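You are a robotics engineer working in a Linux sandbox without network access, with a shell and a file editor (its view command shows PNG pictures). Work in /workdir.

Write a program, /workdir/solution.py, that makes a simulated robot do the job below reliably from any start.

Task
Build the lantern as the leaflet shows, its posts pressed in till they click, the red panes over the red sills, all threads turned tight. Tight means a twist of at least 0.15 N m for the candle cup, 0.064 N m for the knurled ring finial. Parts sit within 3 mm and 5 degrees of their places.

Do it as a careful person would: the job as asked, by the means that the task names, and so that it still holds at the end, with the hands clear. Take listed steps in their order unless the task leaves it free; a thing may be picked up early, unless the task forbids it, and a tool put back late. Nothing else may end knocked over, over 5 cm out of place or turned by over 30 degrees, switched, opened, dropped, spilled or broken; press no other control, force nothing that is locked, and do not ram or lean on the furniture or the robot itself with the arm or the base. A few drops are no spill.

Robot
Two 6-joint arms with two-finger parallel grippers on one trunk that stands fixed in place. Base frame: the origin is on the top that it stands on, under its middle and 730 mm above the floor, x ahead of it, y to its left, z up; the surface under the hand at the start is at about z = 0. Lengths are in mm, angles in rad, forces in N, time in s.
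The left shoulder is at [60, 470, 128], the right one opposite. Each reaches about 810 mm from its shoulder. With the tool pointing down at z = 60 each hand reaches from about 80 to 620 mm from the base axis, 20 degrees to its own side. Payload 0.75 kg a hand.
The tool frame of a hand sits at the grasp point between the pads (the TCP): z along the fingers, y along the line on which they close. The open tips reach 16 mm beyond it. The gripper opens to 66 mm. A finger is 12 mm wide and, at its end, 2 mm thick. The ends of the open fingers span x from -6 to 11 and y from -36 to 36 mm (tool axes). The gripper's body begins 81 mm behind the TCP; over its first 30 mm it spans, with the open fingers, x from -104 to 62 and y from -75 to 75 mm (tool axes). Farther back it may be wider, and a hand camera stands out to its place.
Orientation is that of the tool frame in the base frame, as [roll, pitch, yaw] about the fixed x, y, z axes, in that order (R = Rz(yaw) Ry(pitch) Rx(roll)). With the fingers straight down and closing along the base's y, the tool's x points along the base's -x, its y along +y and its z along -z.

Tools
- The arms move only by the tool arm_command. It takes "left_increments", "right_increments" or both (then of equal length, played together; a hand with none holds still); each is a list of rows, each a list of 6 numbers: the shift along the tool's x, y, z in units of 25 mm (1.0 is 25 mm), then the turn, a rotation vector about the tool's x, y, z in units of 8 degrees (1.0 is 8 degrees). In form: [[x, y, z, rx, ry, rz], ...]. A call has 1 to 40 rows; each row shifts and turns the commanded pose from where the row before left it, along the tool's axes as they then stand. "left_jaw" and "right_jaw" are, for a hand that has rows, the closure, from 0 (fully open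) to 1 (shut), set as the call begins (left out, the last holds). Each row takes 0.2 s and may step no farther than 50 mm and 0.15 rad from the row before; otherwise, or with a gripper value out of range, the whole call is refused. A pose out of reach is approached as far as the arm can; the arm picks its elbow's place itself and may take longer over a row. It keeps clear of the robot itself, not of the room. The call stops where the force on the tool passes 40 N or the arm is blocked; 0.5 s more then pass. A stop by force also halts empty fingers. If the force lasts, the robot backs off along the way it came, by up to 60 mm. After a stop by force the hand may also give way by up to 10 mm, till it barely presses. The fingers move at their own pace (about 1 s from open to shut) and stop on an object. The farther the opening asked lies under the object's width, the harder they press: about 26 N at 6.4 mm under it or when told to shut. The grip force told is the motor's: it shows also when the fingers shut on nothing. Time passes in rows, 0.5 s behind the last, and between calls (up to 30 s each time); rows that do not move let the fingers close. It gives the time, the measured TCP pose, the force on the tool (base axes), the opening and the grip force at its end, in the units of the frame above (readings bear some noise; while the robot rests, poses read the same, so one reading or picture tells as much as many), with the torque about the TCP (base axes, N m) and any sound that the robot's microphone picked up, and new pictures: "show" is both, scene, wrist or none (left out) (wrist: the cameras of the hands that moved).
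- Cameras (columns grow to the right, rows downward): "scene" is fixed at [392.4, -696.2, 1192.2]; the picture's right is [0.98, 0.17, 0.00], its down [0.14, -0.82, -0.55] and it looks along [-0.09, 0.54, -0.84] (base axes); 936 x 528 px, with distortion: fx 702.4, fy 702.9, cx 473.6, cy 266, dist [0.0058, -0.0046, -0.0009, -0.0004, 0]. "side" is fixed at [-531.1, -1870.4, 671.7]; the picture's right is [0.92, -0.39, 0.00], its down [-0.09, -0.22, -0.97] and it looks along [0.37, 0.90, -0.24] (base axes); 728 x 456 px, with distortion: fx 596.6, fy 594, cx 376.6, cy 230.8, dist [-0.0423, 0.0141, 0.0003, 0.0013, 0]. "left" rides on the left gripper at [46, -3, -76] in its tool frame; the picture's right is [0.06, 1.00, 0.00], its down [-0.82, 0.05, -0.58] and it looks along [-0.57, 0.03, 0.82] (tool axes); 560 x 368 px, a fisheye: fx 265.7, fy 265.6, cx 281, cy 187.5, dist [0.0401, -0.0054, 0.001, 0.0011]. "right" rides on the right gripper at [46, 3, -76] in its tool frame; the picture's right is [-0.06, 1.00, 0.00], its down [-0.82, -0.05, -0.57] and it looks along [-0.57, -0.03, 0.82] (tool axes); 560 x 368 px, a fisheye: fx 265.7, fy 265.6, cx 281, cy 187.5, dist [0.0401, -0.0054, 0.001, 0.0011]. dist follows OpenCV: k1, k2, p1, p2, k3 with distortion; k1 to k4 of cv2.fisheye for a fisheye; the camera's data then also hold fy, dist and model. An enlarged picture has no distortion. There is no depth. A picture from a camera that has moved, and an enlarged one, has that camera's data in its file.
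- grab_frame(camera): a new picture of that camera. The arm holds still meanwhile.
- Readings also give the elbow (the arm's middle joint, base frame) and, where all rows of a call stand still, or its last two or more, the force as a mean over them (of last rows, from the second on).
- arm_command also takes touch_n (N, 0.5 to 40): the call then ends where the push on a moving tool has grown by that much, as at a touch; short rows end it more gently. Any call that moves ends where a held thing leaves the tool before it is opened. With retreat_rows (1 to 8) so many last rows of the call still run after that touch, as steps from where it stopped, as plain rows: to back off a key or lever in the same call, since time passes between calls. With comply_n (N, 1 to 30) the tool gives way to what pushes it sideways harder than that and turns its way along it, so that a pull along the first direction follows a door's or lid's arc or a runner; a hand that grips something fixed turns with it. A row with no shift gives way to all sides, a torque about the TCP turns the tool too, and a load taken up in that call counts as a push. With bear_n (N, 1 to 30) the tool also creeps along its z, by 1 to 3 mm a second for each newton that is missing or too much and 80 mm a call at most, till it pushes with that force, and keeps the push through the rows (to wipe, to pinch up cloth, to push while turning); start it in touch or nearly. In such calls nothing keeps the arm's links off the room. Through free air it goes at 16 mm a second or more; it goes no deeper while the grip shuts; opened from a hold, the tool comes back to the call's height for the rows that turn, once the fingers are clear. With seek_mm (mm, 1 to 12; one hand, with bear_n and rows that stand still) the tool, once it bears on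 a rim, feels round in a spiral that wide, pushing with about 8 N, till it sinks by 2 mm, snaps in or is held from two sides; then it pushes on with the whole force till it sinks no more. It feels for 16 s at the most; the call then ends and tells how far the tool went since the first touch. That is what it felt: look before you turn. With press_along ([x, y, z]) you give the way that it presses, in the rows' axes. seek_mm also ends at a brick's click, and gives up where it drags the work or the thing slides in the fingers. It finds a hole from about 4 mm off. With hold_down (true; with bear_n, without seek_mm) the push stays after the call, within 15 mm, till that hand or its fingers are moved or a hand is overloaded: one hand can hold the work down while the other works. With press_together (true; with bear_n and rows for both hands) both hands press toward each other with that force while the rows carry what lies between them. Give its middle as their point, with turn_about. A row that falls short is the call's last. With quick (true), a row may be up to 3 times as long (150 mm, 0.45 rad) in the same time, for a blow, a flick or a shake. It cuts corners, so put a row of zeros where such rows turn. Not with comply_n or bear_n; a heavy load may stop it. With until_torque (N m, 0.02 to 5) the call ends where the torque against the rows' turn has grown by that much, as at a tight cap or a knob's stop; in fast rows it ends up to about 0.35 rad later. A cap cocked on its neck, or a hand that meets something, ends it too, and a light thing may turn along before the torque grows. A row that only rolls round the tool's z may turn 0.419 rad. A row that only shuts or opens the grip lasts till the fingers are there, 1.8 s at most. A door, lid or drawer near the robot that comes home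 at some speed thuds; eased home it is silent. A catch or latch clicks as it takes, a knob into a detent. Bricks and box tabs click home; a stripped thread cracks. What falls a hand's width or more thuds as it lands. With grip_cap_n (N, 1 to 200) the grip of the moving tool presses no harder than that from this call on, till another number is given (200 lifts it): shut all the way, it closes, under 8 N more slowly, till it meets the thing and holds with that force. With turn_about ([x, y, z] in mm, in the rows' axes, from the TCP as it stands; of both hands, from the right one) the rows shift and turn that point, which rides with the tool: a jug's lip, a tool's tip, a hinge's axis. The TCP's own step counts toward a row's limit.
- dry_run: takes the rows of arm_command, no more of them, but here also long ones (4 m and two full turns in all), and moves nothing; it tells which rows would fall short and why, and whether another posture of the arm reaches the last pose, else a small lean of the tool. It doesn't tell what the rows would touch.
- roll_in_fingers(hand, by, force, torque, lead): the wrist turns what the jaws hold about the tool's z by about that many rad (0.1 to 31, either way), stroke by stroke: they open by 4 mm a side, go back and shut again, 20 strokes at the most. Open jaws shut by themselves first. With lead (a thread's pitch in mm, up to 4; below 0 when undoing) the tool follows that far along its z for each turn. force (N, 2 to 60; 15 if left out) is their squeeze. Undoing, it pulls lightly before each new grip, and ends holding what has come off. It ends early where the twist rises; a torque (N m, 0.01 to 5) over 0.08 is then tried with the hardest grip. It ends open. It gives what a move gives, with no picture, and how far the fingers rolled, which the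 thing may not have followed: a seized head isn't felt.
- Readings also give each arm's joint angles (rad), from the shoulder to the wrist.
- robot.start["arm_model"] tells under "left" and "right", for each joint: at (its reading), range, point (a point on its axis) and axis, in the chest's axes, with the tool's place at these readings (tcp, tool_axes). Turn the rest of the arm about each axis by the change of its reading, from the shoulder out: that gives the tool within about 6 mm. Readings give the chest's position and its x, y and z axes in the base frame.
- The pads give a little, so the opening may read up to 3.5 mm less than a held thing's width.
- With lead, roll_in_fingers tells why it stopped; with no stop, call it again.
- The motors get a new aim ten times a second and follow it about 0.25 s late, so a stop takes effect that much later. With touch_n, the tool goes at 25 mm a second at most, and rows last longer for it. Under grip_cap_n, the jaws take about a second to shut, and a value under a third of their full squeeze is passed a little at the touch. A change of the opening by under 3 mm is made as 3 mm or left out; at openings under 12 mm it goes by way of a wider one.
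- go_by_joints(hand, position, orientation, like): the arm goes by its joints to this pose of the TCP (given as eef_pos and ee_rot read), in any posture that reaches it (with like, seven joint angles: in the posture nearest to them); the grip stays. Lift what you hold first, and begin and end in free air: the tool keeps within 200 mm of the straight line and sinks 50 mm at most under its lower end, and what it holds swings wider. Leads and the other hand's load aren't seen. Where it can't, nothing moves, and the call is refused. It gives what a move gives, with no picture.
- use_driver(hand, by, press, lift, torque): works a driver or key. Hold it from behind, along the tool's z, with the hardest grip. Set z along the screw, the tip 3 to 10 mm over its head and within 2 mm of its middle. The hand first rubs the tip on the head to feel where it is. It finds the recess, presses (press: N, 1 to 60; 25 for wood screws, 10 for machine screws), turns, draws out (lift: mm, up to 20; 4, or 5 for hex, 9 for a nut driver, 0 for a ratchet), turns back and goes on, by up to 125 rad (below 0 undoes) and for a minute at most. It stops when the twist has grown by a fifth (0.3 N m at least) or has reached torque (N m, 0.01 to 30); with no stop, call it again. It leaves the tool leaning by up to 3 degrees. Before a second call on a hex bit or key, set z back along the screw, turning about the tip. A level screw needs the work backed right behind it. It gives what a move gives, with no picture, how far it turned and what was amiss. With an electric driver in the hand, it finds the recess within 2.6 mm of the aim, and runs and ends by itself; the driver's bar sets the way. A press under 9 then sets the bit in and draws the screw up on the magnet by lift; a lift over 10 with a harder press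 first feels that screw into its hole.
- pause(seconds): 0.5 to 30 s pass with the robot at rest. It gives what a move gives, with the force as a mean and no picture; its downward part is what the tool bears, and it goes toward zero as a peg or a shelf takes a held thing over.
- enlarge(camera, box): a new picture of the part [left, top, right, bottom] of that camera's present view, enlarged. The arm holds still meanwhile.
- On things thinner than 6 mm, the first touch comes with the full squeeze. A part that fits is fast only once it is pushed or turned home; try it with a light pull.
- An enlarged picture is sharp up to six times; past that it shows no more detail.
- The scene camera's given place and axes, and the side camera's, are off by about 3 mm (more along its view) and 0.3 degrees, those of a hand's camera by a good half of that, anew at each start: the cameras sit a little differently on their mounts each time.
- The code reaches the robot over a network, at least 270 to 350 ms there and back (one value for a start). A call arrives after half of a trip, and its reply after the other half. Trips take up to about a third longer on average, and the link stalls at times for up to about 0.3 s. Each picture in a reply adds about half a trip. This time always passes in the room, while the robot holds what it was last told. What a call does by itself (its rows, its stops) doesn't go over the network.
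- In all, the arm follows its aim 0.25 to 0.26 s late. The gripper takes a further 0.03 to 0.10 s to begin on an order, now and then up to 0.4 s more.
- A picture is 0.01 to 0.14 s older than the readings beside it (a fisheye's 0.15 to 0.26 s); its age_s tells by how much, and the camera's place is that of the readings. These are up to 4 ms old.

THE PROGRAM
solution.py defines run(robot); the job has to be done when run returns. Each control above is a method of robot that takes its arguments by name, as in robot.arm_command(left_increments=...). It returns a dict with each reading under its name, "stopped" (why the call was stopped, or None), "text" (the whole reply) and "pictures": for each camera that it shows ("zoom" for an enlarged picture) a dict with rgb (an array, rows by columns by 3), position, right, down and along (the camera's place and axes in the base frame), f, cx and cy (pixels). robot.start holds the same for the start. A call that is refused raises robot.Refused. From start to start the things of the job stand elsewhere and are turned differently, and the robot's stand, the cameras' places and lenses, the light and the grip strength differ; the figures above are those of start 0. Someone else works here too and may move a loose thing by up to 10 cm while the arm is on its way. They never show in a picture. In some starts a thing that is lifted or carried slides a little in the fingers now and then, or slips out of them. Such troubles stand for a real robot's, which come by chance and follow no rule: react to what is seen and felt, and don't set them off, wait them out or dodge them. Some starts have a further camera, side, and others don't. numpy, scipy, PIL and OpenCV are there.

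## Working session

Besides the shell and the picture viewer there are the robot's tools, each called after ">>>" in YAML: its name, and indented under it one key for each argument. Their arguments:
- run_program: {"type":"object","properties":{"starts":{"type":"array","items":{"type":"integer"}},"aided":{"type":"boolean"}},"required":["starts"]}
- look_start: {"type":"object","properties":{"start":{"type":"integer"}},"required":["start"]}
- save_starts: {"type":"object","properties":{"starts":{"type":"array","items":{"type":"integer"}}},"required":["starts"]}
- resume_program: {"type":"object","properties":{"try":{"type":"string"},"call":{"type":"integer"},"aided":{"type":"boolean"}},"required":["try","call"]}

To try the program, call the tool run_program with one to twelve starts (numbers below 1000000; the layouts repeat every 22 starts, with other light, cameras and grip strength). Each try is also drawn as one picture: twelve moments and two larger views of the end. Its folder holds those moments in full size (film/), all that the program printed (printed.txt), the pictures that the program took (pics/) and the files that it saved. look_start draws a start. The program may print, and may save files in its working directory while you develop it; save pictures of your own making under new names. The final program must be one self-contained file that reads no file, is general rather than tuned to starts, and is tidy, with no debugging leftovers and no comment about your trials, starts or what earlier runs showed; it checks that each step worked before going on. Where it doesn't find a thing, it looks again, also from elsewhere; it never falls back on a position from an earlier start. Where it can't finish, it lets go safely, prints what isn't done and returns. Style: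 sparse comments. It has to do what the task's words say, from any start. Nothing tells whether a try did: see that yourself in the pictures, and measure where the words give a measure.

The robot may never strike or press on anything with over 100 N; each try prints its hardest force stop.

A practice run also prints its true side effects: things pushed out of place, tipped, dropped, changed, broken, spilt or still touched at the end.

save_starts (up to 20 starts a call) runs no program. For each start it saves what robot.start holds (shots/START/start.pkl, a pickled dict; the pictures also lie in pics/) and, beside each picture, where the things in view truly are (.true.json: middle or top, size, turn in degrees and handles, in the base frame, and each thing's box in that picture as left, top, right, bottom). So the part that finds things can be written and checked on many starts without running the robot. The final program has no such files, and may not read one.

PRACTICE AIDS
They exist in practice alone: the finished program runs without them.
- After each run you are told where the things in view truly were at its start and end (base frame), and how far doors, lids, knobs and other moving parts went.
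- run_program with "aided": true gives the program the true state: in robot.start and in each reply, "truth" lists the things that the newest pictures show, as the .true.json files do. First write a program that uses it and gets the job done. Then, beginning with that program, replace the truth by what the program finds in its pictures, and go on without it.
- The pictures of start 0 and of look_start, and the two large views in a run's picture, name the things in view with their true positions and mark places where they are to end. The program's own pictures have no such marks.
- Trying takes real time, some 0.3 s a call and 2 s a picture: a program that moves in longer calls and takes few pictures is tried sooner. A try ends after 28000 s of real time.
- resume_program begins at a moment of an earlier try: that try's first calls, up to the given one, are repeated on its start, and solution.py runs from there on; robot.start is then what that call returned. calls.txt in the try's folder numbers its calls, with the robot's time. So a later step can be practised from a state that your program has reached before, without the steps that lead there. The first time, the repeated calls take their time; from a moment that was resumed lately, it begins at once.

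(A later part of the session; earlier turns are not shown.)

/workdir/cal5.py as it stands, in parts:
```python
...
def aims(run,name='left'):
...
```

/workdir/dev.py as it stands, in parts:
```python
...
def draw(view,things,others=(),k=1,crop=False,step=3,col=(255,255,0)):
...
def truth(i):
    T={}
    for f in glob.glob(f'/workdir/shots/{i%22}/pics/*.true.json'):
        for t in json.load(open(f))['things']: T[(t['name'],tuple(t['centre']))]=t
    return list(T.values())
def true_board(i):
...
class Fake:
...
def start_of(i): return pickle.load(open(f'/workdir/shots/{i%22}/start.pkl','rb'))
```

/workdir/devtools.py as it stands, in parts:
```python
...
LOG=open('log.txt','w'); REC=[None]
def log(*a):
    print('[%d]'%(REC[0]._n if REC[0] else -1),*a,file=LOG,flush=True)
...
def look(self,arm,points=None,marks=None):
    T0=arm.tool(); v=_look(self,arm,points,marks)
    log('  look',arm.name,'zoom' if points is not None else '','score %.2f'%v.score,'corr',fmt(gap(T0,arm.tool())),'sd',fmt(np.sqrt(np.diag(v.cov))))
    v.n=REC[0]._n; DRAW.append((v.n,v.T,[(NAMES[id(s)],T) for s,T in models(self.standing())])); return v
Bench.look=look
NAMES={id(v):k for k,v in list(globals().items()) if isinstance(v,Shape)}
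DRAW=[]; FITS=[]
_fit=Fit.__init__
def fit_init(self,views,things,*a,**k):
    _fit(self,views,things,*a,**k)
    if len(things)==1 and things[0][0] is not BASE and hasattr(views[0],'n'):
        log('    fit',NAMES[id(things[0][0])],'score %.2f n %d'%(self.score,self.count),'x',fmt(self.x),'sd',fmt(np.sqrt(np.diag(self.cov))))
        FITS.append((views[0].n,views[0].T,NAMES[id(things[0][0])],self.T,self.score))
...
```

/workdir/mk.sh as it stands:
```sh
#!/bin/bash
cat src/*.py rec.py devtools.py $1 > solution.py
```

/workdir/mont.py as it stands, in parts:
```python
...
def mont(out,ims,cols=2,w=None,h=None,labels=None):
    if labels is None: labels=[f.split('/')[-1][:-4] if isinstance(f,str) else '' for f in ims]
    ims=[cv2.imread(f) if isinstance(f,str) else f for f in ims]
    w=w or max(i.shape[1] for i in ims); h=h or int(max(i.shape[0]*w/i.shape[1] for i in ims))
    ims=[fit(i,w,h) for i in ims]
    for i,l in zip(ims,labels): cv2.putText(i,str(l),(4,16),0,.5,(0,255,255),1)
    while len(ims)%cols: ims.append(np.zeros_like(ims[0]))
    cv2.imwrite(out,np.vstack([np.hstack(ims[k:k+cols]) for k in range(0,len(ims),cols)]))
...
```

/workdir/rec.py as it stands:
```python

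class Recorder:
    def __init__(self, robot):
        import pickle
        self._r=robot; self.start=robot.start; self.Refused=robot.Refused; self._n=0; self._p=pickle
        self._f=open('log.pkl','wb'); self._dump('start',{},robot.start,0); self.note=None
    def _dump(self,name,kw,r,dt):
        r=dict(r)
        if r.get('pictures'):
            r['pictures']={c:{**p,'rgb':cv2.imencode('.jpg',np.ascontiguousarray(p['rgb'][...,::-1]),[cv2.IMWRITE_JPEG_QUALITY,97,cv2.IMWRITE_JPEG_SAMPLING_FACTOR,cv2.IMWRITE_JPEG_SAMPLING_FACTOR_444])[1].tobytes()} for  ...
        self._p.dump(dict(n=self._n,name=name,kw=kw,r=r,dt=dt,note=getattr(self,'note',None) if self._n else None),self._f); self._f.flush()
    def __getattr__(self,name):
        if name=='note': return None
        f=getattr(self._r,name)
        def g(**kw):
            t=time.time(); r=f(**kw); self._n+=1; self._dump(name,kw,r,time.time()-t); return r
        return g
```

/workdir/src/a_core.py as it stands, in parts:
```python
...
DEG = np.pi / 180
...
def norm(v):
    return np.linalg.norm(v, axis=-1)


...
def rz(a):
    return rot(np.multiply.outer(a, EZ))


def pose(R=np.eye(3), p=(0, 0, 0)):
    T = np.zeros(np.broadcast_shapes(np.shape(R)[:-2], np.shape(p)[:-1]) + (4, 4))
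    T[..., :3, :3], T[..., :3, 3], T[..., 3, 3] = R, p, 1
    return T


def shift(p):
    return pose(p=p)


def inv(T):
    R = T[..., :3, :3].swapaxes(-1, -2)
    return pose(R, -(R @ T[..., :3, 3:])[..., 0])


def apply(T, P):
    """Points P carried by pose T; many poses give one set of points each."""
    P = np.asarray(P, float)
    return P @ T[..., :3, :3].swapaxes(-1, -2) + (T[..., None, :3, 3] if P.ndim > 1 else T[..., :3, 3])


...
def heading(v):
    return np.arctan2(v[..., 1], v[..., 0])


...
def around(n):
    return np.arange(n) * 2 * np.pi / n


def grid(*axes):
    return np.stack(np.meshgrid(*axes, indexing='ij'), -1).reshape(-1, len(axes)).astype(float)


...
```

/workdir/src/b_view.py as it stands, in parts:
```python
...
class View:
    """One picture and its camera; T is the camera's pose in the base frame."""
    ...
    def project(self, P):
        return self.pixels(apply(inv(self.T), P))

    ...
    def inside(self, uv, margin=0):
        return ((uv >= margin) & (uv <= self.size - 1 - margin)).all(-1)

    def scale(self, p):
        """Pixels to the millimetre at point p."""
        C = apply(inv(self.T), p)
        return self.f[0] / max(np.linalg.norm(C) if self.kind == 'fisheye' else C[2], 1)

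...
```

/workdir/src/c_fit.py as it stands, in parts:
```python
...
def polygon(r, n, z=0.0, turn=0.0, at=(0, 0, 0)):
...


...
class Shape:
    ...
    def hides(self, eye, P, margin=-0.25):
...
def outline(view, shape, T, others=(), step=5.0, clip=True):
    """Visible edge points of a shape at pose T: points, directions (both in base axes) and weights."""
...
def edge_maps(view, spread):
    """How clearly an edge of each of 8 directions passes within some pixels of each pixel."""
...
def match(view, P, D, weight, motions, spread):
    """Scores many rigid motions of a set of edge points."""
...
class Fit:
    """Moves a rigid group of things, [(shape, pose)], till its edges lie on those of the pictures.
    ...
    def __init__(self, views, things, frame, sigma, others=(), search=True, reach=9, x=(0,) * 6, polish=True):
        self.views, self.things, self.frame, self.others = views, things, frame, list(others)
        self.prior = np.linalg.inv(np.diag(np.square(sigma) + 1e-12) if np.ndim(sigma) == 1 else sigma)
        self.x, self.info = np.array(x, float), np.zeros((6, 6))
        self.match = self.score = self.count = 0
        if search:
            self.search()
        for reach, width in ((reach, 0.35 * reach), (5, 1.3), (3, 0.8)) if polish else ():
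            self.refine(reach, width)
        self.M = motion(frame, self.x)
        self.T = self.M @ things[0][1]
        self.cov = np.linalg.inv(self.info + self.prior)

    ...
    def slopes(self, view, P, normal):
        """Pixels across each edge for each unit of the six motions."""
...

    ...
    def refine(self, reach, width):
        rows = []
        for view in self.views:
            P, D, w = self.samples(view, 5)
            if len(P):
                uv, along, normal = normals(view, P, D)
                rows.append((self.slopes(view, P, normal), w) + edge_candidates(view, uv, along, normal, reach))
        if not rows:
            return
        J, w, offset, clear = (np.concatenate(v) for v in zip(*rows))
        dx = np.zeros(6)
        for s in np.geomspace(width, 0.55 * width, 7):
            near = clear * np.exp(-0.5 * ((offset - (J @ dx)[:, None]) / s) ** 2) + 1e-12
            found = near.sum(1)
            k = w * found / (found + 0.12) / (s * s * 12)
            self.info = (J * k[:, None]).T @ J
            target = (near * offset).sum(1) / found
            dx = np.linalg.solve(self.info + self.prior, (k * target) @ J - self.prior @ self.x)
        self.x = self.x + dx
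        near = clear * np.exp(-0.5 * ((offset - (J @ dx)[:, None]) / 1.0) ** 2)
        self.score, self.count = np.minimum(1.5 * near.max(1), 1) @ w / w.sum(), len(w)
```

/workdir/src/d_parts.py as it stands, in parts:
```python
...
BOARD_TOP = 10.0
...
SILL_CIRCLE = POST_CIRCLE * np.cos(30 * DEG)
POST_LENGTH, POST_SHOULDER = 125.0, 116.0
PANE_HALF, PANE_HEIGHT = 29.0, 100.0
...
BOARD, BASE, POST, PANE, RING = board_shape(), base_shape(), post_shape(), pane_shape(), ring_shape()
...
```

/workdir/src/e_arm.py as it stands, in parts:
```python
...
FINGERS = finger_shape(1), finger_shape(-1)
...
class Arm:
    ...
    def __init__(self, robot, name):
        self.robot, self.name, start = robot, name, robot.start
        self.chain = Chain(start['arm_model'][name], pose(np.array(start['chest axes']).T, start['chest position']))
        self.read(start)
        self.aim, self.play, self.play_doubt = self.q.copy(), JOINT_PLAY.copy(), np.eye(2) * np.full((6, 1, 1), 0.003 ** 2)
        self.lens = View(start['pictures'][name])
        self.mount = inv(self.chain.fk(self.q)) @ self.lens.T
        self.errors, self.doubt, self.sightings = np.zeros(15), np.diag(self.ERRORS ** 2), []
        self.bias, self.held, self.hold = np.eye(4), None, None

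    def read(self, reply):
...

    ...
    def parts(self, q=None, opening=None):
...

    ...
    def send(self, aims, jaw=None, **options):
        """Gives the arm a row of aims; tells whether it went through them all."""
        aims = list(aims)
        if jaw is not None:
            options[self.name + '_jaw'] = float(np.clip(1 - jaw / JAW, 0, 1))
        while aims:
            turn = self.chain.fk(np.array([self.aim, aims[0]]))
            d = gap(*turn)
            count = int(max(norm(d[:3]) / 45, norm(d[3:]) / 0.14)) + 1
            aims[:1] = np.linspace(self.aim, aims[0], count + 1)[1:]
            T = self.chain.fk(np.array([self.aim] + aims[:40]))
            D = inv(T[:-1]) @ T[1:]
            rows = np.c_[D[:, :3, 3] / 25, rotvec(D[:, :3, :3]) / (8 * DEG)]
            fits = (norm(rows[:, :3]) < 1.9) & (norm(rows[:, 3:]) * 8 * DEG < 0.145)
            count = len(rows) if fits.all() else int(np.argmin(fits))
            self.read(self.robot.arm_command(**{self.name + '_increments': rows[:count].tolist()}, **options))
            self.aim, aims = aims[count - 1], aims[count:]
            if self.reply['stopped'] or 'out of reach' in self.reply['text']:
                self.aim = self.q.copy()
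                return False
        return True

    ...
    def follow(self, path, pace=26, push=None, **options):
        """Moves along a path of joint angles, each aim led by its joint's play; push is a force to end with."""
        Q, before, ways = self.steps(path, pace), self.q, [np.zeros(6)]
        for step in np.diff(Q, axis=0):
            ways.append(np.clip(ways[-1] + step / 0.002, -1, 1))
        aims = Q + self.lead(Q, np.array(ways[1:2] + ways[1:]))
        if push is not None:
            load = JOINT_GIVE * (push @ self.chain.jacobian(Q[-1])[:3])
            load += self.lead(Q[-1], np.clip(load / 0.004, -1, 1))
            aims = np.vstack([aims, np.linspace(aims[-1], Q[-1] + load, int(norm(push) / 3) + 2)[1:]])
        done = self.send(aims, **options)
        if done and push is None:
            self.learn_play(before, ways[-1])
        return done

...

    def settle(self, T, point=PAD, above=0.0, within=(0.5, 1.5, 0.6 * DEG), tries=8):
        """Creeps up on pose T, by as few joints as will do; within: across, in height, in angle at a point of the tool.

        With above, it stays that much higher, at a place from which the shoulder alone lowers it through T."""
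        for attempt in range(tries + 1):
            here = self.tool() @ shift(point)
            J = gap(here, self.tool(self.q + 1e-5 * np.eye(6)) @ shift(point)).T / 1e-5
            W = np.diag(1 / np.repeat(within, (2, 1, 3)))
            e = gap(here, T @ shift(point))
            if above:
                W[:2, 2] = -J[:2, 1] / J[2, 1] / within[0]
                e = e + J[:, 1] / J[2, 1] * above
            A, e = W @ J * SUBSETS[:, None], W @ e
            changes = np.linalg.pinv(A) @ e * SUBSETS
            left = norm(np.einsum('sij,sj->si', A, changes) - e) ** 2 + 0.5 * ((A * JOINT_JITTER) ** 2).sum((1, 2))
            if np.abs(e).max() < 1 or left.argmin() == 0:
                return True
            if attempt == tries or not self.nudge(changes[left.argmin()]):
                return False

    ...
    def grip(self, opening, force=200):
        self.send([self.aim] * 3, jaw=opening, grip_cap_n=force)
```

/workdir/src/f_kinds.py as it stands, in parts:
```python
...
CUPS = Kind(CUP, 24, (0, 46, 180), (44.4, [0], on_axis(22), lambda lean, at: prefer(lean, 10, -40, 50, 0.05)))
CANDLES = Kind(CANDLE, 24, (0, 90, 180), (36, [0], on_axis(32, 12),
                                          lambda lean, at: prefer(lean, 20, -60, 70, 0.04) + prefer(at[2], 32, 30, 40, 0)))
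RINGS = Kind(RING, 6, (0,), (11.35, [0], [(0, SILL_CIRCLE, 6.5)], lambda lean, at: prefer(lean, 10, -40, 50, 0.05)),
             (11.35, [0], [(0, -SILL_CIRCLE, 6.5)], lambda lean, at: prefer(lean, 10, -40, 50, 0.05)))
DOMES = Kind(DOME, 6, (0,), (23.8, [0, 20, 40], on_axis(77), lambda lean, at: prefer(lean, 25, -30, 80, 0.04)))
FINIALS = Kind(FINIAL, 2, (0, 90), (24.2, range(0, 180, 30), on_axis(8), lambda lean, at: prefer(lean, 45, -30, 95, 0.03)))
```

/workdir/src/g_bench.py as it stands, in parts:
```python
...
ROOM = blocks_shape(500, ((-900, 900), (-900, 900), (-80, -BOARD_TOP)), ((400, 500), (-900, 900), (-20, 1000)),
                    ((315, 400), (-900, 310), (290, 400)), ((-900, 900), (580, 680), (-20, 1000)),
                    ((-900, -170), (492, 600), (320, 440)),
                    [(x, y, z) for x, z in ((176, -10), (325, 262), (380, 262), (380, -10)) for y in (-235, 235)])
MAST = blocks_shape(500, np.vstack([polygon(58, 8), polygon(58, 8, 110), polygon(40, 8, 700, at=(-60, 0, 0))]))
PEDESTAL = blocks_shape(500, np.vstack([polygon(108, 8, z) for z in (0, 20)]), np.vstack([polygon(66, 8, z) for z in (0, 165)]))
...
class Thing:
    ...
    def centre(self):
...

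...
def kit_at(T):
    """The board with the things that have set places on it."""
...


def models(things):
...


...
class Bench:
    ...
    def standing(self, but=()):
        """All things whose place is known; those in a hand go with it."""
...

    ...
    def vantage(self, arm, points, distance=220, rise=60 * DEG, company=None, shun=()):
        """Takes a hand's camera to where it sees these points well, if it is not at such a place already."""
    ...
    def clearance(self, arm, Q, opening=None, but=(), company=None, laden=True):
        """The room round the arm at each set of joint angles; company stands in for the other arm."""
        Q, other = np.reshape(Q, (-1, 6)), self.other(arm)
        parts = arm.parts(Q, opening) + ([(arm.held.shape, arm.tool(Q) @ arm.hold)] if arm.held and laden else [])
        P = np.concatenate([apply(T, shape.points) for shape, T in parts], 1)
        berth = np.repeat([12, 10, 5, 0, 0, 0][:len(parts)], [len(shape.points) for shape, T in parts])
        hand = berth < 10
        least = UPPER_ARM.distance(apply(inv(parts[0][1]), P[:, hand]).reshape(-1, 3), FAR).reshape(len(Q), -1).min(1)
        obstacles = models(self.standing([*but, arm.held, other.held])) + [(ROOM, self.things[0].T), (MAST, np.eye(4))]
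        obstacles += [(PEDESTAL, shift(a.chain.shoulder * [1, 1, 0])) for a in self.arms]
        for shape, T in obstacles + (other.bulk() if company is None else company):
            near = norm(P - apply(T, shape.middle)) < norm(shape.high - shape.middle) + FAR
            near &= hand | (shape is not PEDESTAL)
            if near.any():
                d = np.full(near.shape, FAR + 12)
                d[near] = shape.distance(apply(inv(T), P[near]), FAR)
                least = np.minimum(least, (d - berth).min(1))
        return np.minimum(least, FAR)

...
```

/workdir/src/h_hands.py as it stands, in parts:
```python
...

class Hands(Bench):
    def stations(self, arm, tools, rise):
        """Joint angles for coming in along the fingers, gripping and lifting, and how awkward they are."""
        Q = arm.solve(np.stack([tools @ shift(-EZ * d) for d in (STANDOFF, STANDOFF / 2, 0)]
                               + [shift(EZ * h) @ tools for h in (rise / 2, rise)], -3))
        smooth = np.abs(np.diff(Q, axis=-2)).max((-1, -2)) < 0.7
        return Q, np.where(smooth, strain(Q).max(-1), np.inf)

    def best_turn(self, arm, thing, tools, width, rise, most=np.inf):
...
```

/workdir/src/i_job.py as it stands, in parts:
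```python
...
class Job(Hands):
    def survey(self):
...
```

```bash
cd /workdir; export OMP_NUM_THREADS=1 OPENBLAS_NUM_THREADS=1
python - <<'E'
p='/workdir/src/e_arm.py'; s=open(p).read()
s=s.replace('''        done = self.send(aims, **options)
''','''        done = self.send(aims, **options)
''').replace('''        aims = list(aims)
''','''        aims = [*aims, aims[-1], aims[-1]]
''').replace("self.send([self.aim] * 3, jaw=opening, grip_cap_n=force)","self.send([self.aim], jaw=opening, grip_cap_n=force)")
s=s.replace("within=(0.5, 1.5, 0.6 * DEG), tries=8","within=(0.7, 1.8, 0.7 * DEG), tries=7")
open(p,'w').write(s)
p='/workdir/src/d_parts.py'; s=open(p).read()
s=s.replace("POST_LENGTH, POST_SHOULDER = 125.0, 116.0","POST_FOOT, POST_LENGTH, POST_SHOULDER = 9.7, 125.0, 116.0")
open(p,'w').write(s)
E
cat > src/h_find.py <<'E'


# ---------------------------------------------------------------- finding loose parts

TABLE = np.arange(-60, 660, 3.0), np.arange(-620, 680, 3.0)


class Finder(Bench):
    def ground(self, p):
        """The height of what a thing at p would lie on."""
        return BOARD_TOP * (np.abs(apply(inv(self.things[0].T), p)[:2]) < BOARD.high[:2]).all()

    def screens(self, but=()):
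        """All known solids that may stand between a camera and the table."""
        fixed = [(ROOM, self.things[0].T), (MAST, np.eye(4))] + [(PEDESTAL, a.foot) for a in self.arms]
        return models(self.standing(but)) + fixed

    def spots(self, view, thing, count):
        """Places where edges of all directions crowd together and no known thing accounts for them."""
        P, eye = grid(*TABLE, [18]), view.T[:3, 3]
        uv = view.project(P)
        seen = view.inside(uv, 3) & ((P - eye) @ view.T[:3, 2] > 0.3 * norm(P - eye))
        for shape, T in self.screens([thing]) + [(s, view.T @ U) for s, U, _ in view.blockers]:
            seen[seen] = ~shape.hides(apply(inv(T), eye), apply(inv(T), P[seen]), 4)
        u, v = np.clip(np.rint(uv), 0, view.size - 1).astype(int).T
        edges = (np.maximum(edge_maps(view, 2.5)[:, v, u] - 0.1, 0) * seen).reshape(8, *map(len, TABLE))
        size = np.sort(thing.shape.high - thing.shape.low)[1:].mean() / 3
        edges = np.array([cv2.GaussianBlur(e, (0, 0), 0.3 * size) for e in edges])
        crowd = np.sqrt(edges[:4] * edges[4:]).sum(0)
        peaks = np.flatnonzero((crowd == cv2.dilate(crowd, np.ones((int(0.7 * size),) * 2))) & (crowd > 0.01))
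        return P[peaks[np.argsort(-crowd.ravel()[peaks])[:count]]]

    def lying_ways(self, thing, at):
        """Poses in which a thing may rest with its middle over a point."""
        kind, poses = thing.kind, []
        for rest in kind.rests:
            period = 2 * np.pi / (len(kind.turns) if abs(rest[2, 2]) > 0.99 else 1)
            for yaw in np.arange(0, period - 0.01, 15 * DEG):
                R = rz(yaw) @ rest
                height = self.ground(at) - (thing.shape.corners @ R[2]).min()
                poses.append(pose(R, np.r_[(at - R @ thing.shape.middle)[:2], height]))
        return poses

    def guesses(self, view, thing, spots):
        """Fits of a thing near some spots of a picture, the best first."""
        shape, others, found = thing.shape, self.screens([thing]), []
        size = norm(shape.high - shape.low)
        for at in spots:
            step = max(size / 45, 2 / view.scale(at))
            slides = shift(grid(*[np.arange(-0.3 * size, 0.3 * size, step)] * 2, [0]))
            for T in self.lying_ways(thing, at):
                P, D, w = outline(view, shape, T, (), max(3, size * view.scale(at) / 22))
                if len(P) > 12:
                    scores = match(view, P, D, w, slides, 4 if step * view.scale(at) > 2.5 else 2.5) / w.sum()
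                    found.append((scores.max(), slides[scores.argmax()] @ T))
        fits = []
        for _, T in sorted(found, key=lambda f: -f[0])[:40]:
            if len(fits) < 8 and sum(norm(apply(f.T, shape.middle) - apply(T, shape.middle)) < size / 3 for f in fits) < 4:
                frame = shift(apply(T, shape.middle))
                fits.append(Fit([view], [(shape, T)], frame, (4, 4, 2, 0.07, 0.07, 0.12), others))
        return sorted((f for f in fits if f.count > 15), key=lambda f: -f.score)
E
git status 2>/dev/null | head -1; mv src/i_job.py src/j_job.py; mv src/h_hands.py src/i_hands.py
sed -i 's/^class Hands(Bench)/class Hands(Finder)/' src/i_hands.py
python - <<'E'
p='/workdir/src/e_arm.py'; s=open(p).read()
s=s.replace("        self.read(start)\n","        self.foot = shift(self.chain.shoulder * [1, 1, 0])\n        self.read(start)\n"); open(p,'w').write(s)
p='/workdir/src/g_bench.py'; s=open(p).read()
s=s.replace("shift(a.chain.shoulder * [1, 1, 0])","a.foot"); open(p,'w').write(s)
E
cat > t3.py <<'E'
from dev import *
import os
def setup(i):
    st=start_of(i); j=Job(Fake(st)); v=View(st['pictures']['scene'])
    v.blockers=[(s,inv(v.T)@T,8) for a in j.arms for s,T in a.parts()]
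    B=true_board(i); f=Fit([v],models(kit_at(B)),B,(8,8,8,.006,.006,.01)); v.T=inv(f.M)@v.T
    j.things=kit_at(B); return j,v
if __name__=='__main__':
  ims=[]
  for i in map(int,sys.argv[1:]):
    j,v=setup(i); th=truth(i); s='%2d'%i; t=time.time(); found=[]
    for name,kind in (('dome',DOMES),('ring',RINGS),('pillar',CANDLES),('cup',CUPS),('finial',FINIALS)):
        x=Thing(name,kind.shape,None,kind); sp=j.spots(v,x,8); fs=j.guesses(v,x,sp)
        tr=[np.array(t['centre']) for t in th if name in t['name']]
        rank=[k for k,p in enumerate(sp) if tr and norm((p-tr[0])[:2])<max(25,kind.shape.high[0]*.6)][:1]
        s+=' | %s %s '%(name,rank)+' '.join('%.2f%s'%(f.score,'*' if tr and norm(apply(f.T,kind.shape.middle)-tr[0])<10 else '') for f in fs[:5])
        if fs and fs[0].score>.5: x.T=fs[0].T; j.things.append(x); found.append((x.shape,x.T))
    print(s,'%.0fs'%(time.time()-t),flush=True); ims.append(draw(v,found))
  mont('v/a.png',ims[:6],2)
E
python t3.py 2 3 4 5 1 7
```

```text
 2 | dome [0] 0.60 0.56 0.55 0.52 0.50 | ring [0] 0.96* 0.95* 0.94* 0.73* 0.48 | pillar [0] 0.98* 0.98* 0.76* 0.75* 0.66 | cup [] 0.84 0.81 0.80 0.78 0.74 | finial [] 0.55 0.47 0.47 4s
 3 | dome [0] 0.64 0.56 0.56 0.56 0.56 | ring [0] 0.96* 0.94* 0.55 0.37 0.35 | pillar [1] 1.00* 1.00* 0.58* 0.55* 0.52 | cup [] 0.88 0.82 0.79 0.75 0.71 | finial [] 0.76 0.73 0.70 0.69 0.66 5s
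 4 | dome [0] 0.76* 0.68* 0.66* 0.62* 0.49 | ring [1] 0.90* 0.89* 0.88* 0.87* 0.50 | pillar [2] 0.97* 0.96* 0.91* 0.87* 0.52 | cup [] 0.80 0.79 0.69 | finial [] 0.83 0.79 0.68 0.65 0.61 4s
 5 | dome [0] 0.70 0.56 0.55 0.52 0.47 | ring [] 0.94* 0.84 0.55 0.54 0.53* | pillar [3] 1.00* 1.00* 0.60* 0.57* 0.56 | cup [3] 0.82 0.82 0.81* 0.70 0.69 | finial [] 0.76 0.71 0.70 0.68 0.64 4s
 1 | dome [] 0.43 0.43 0.41 0.40 0.38 | ring [] 0.48 0.45 0.42 0.41 0.38 | pillar [5] 0.78* 0.76* 0.62 0.61 0.60 | cup [] 0.88 0.88 0.87 0.77 0.77 | finial [] 0.54 0.50 0.48 0.47 0.39 4s
 7 | dome [1] 0.60 0.58* 0.50 0.45* 0.42* | ring [] 0.64 0.43 0.42 0.42 0.35 | pillar [] 0.60 | cup [] 0.85 0.78 0.76 0.75 0.72 | finial [] 0.49 0.45 0.44 0.41 4s
```

View /workdir/v/a.png

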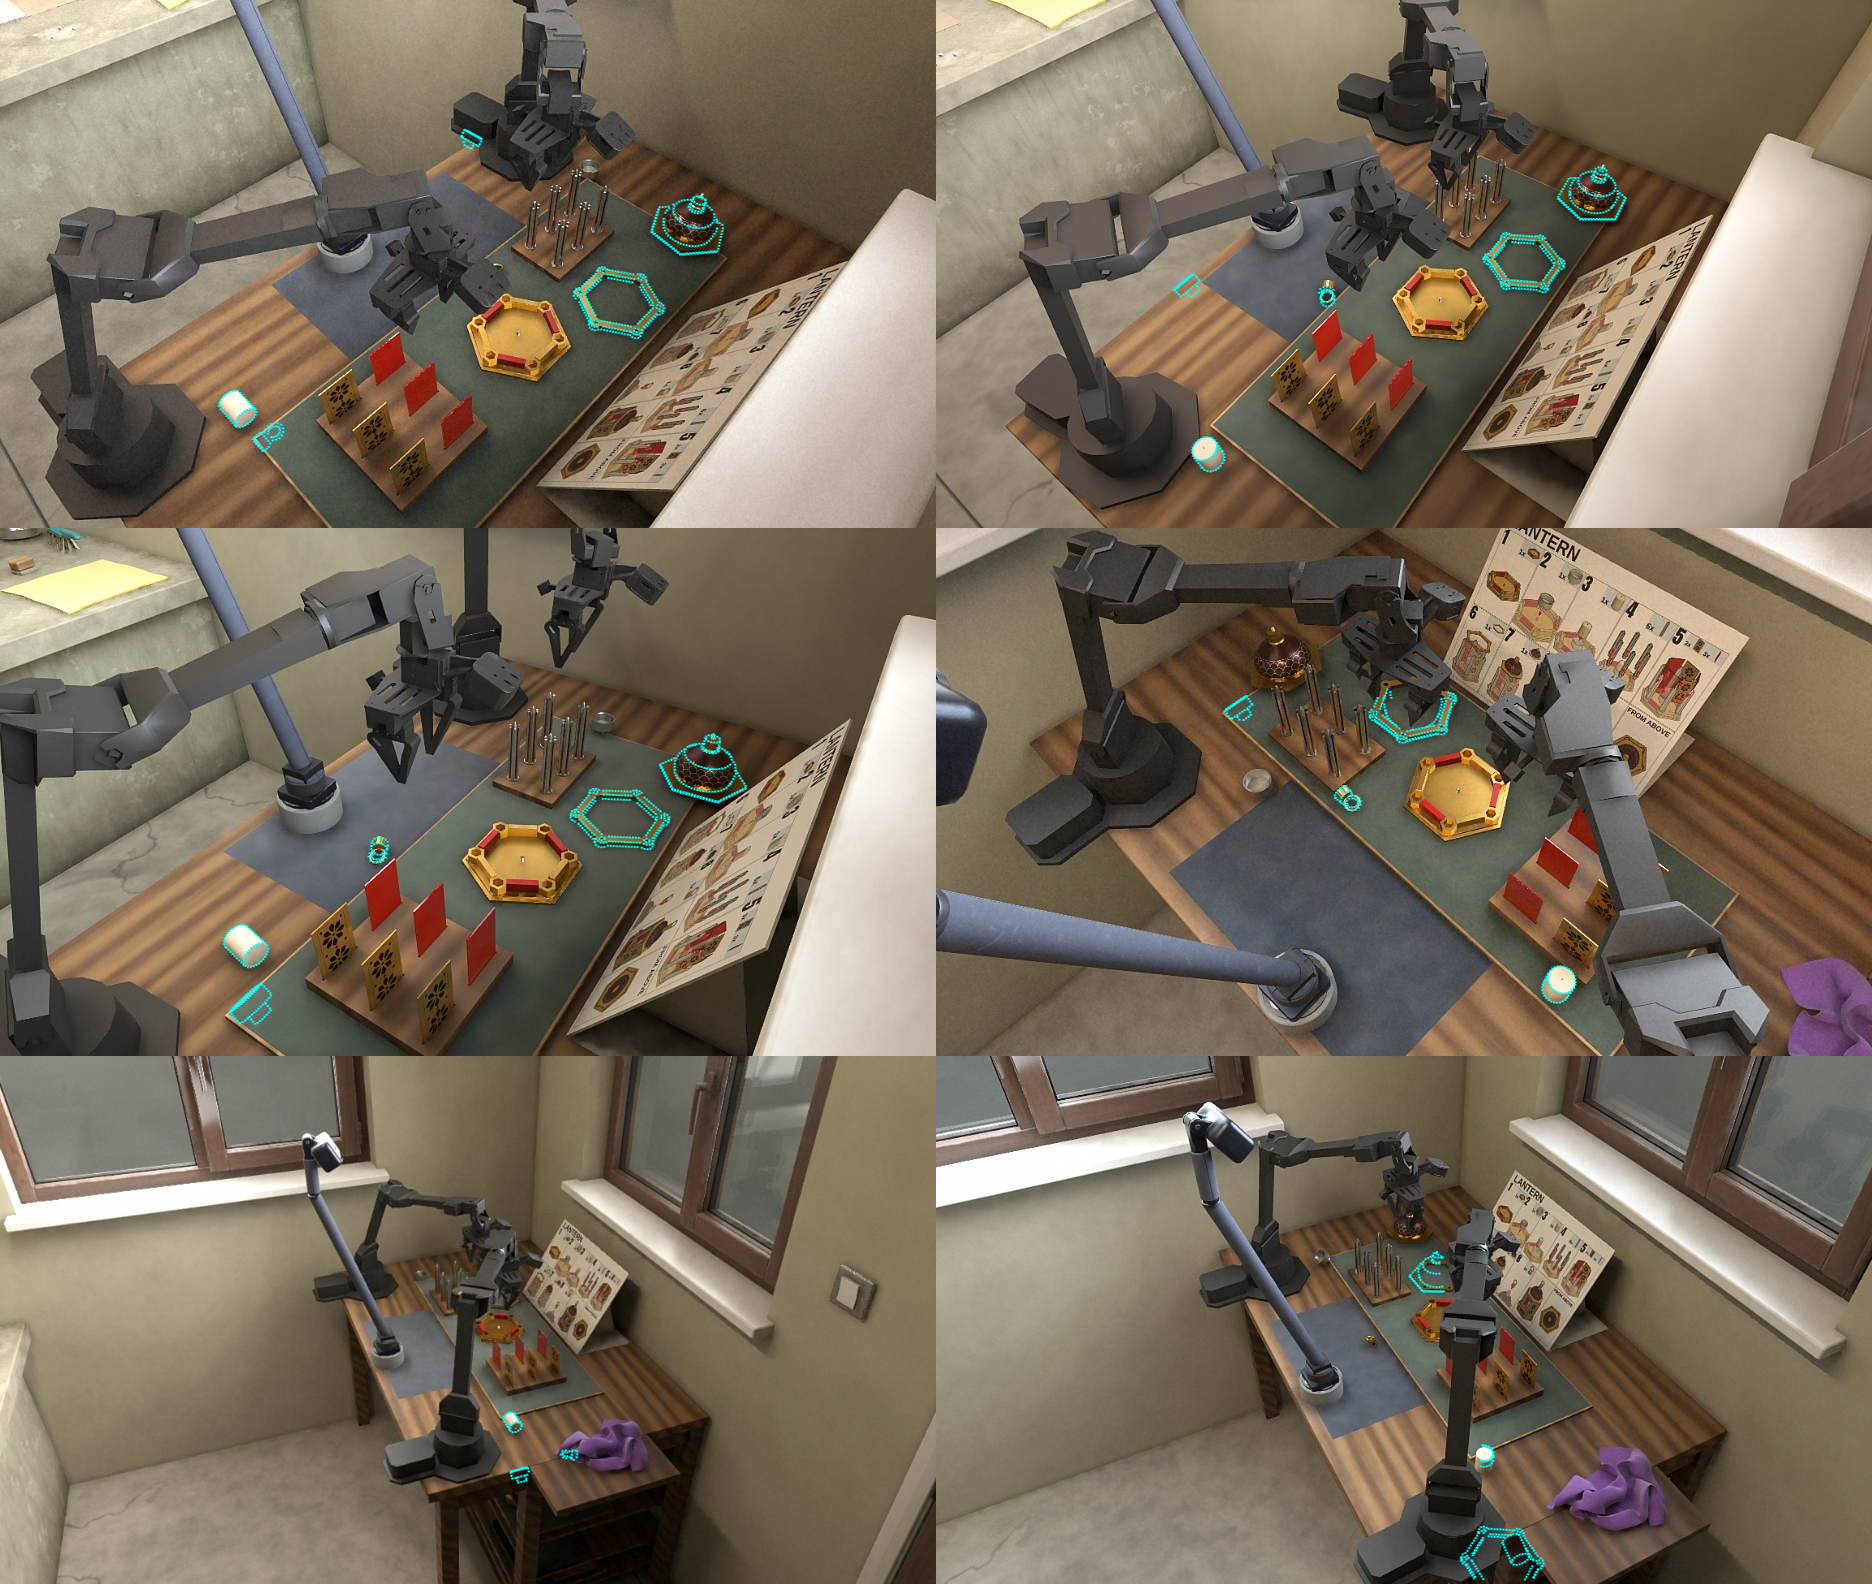

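```bash
cd /workdir; export OMP_NUM_THREADS=1 OPENBLAS_NUM_THREADS=1
python - <<'E'
p='/workdir/src/c_fit.py'; s=open(p).read()
s=s.replace('''        self.score, self.count = np.minimum(1.5 * near.max(1), 1) @ w / w.sum(), len(w)
''','''        met = np.minimum(1.5 * near.max(1), 1)
        self.score, self.count = met @ w / w.sum(), len(w)
        sectors = w[:, None] * np.cos(slant[:, None] - around(6) / 2) ** 8
        self.proof = (met @ sectors / (sectors.sum(0) + 2)).min()
''').replace("rows.append((self.slopes(view, P, normal), w) + edge","rows.append((self.slopes(view, P, normal), w, heading(normal)) + edge").replace("J, w, offset, clear = (","J, w, slant, offset, clear = (").replace("self.match = self.score = self.count = 0","self.match = self.score = self.proof = self.count = 0")
open(p,'w').write(s)
p='/workdir/src/h_find.py'; s=open(p).read()
s=s.replace("(4, 4, 2, 0.07, 0.07, 0.12)","(4, 4, 2, 0.09, 0.09, 0.12)").replace("key=lambda f: -f.score)","key=lambda f: -f.proof)")
s=s.replace('''np.arange(-620, 680, 3.0)
''','''np.arange(-620, 680, 3.0)
LOOKOUTS = np.array([(440, 360, 0), (220, 460, 0), (150, 280, 0), (200, 60, 0), (170, -120, 0), (190, -350, 0),
                     (420, -330, 0), (400, -60, 0), (400, 120, 0), (420, 540, 0), (300, -520, 0), (60, 100, 0)], float)
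''')
s+='''
    def identify(self, arm, view, thing):
        """Looks for a thing in a hand's picture, and checks likely finds in enlarged ones."""
        tried = []
        for guess in self.guesses(view, thing, self.spots(view, thing, 5)):
            at = apply(guess.T, thing.shape.middle)
            if guess.proof < 0.3 or len(tried) == 2 or any(norm(at - p) < 20 for p in tried):
                continue
            tried.append(at)
            close = self.picture(arm, at + 1.3 * (apply(guess.T, thing.shape.corners) - at))
            fits = self.guesses(close, thing, [at])
            if fits and fits[0].proof > 0.55:
                thing.T = fits[0].T
                return

    def search(self, things, near=None):
        """Looks over the table from one place after another till these things are found."""
        order = np.arange(len(LOOKOUTS)) if near is None else np.argsort(norm(LOOKOUTS - near))
        for rise in (75 * DEG, 50 * DEG):
            for at in ([] if near is None else [near * [1, 1, 0]]) + list(LOOKOUTS[order]):
                arm = self.arms[int(at[1] < 0)]
                try:
                    self.vantage(arm, polygon(60, 8, 20, at=at), 290, rise)
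                except Trouble:
                    continue
                view = self.look(arm)
                for thing in things:
                    if thing.T is None:
                        self.identify(arm, view, thing)
                if all(thing.T is not None for thing in things):
                    return
'''
open(p,'w').write(s)
p='/workdir/devtools.py'; s=open(p).read()
s=s.replace("""    if len(things)==1 and things[0][0] is not BASE and hasattr(views[0],'n'):""","""    if len(things)==1 and things[0][0] is not BASE and hasattr(views[0],'n') and not QUIET:""")
s=s.replace("DRAW=[]; FITS=[]","DRAW=[]; FITS=[]; QUIET=[]; VIEWS=[]")
s+='''
_pic=Bench.picture
def picture(self,arm,points=None):
    v=_pic(self,arm,points); v.n=REC[0]._n; v.log=[v.n,v.T,[(NAMES[id(s)],U,m) for s,U,m in v.blockers],[(t.name,NAMES[id(t.shape)],t.T,t.firm,t.placed) for t in self.standing()]]; VIEWS.append(v.log); return v
Bench.picture=picture
NAMES[id(FINGERS[0])]='FINGERS[0]'; NAMES[id(FINGERS[1])]='FINGERS[1]'
_g=Finder.guesses
def guesses(self,view,thing,spots):
    QUIET.append(1); r=_g(self,view,thing,spots); QUIET.pop()
    log('   guesses',thing.name,' '.join('%.2f/%.2f%s'%(f.proof,f.score,np.round(apply(f.T,thing.shape.middle)).astype(int).tolist()) for f in r[:3]))
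    if r: FITS.append((view.n,view.T,NAMES[id(thing.shape)],r[0].T,r[0].score))
    return r
Finder.guesses=guesses
def finish():
    pickle.dump((VIEWS,FITS),open('fits.pkl','wb')); log('cpu',time.process_time())
'''
s=s.replace("v.n=REC[0]._n; DRAW.append((v.n,v.T,[(NAMES[id(s)],T) for s,T in models(self.standing())])); return v","v.log[1]=v.T; return v")
open(p,'w').write(s)
E
cat > exp8.py <<'E'

def run(robot):
    robot=Recorder(robot); REC[0]=robot
    try: body(robot)
    except Exception: traceback.print_exc(file=LOG); LOG.flush(); print(traceback.format_exc()[-300:])
    finish()
def body(robot):
    global LOOKOUTS
    j=Job(robot); j.survey(); L,R=j.arms
    loose=[Thing(n,k.shape,None,k) for n,k in (('dome',DOMES),('ring',RINGS),('candle',CANDLES),('cup',CUPS),('finial',FINIALS))]
    j.things+=loose
    for at in LOOKOUTS[:6]:
        arm=j.arms[int(at[1]<0)]
        j.vantage(arm,polygon(60,8,20,at=at),290,75*DEG); view=j.look(arm)
        for t in loose:
            if t.T is None: j.identify(arm,view,t)
    for t in loose: log('FOUND',t.name,None if t.T is None else (t.centre.round(),round(np.arccos(t.T[2,2])/DEG)))
E
./mk.sh exp8.py; python -c "from dev import *"
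```

```text
(no output)
```

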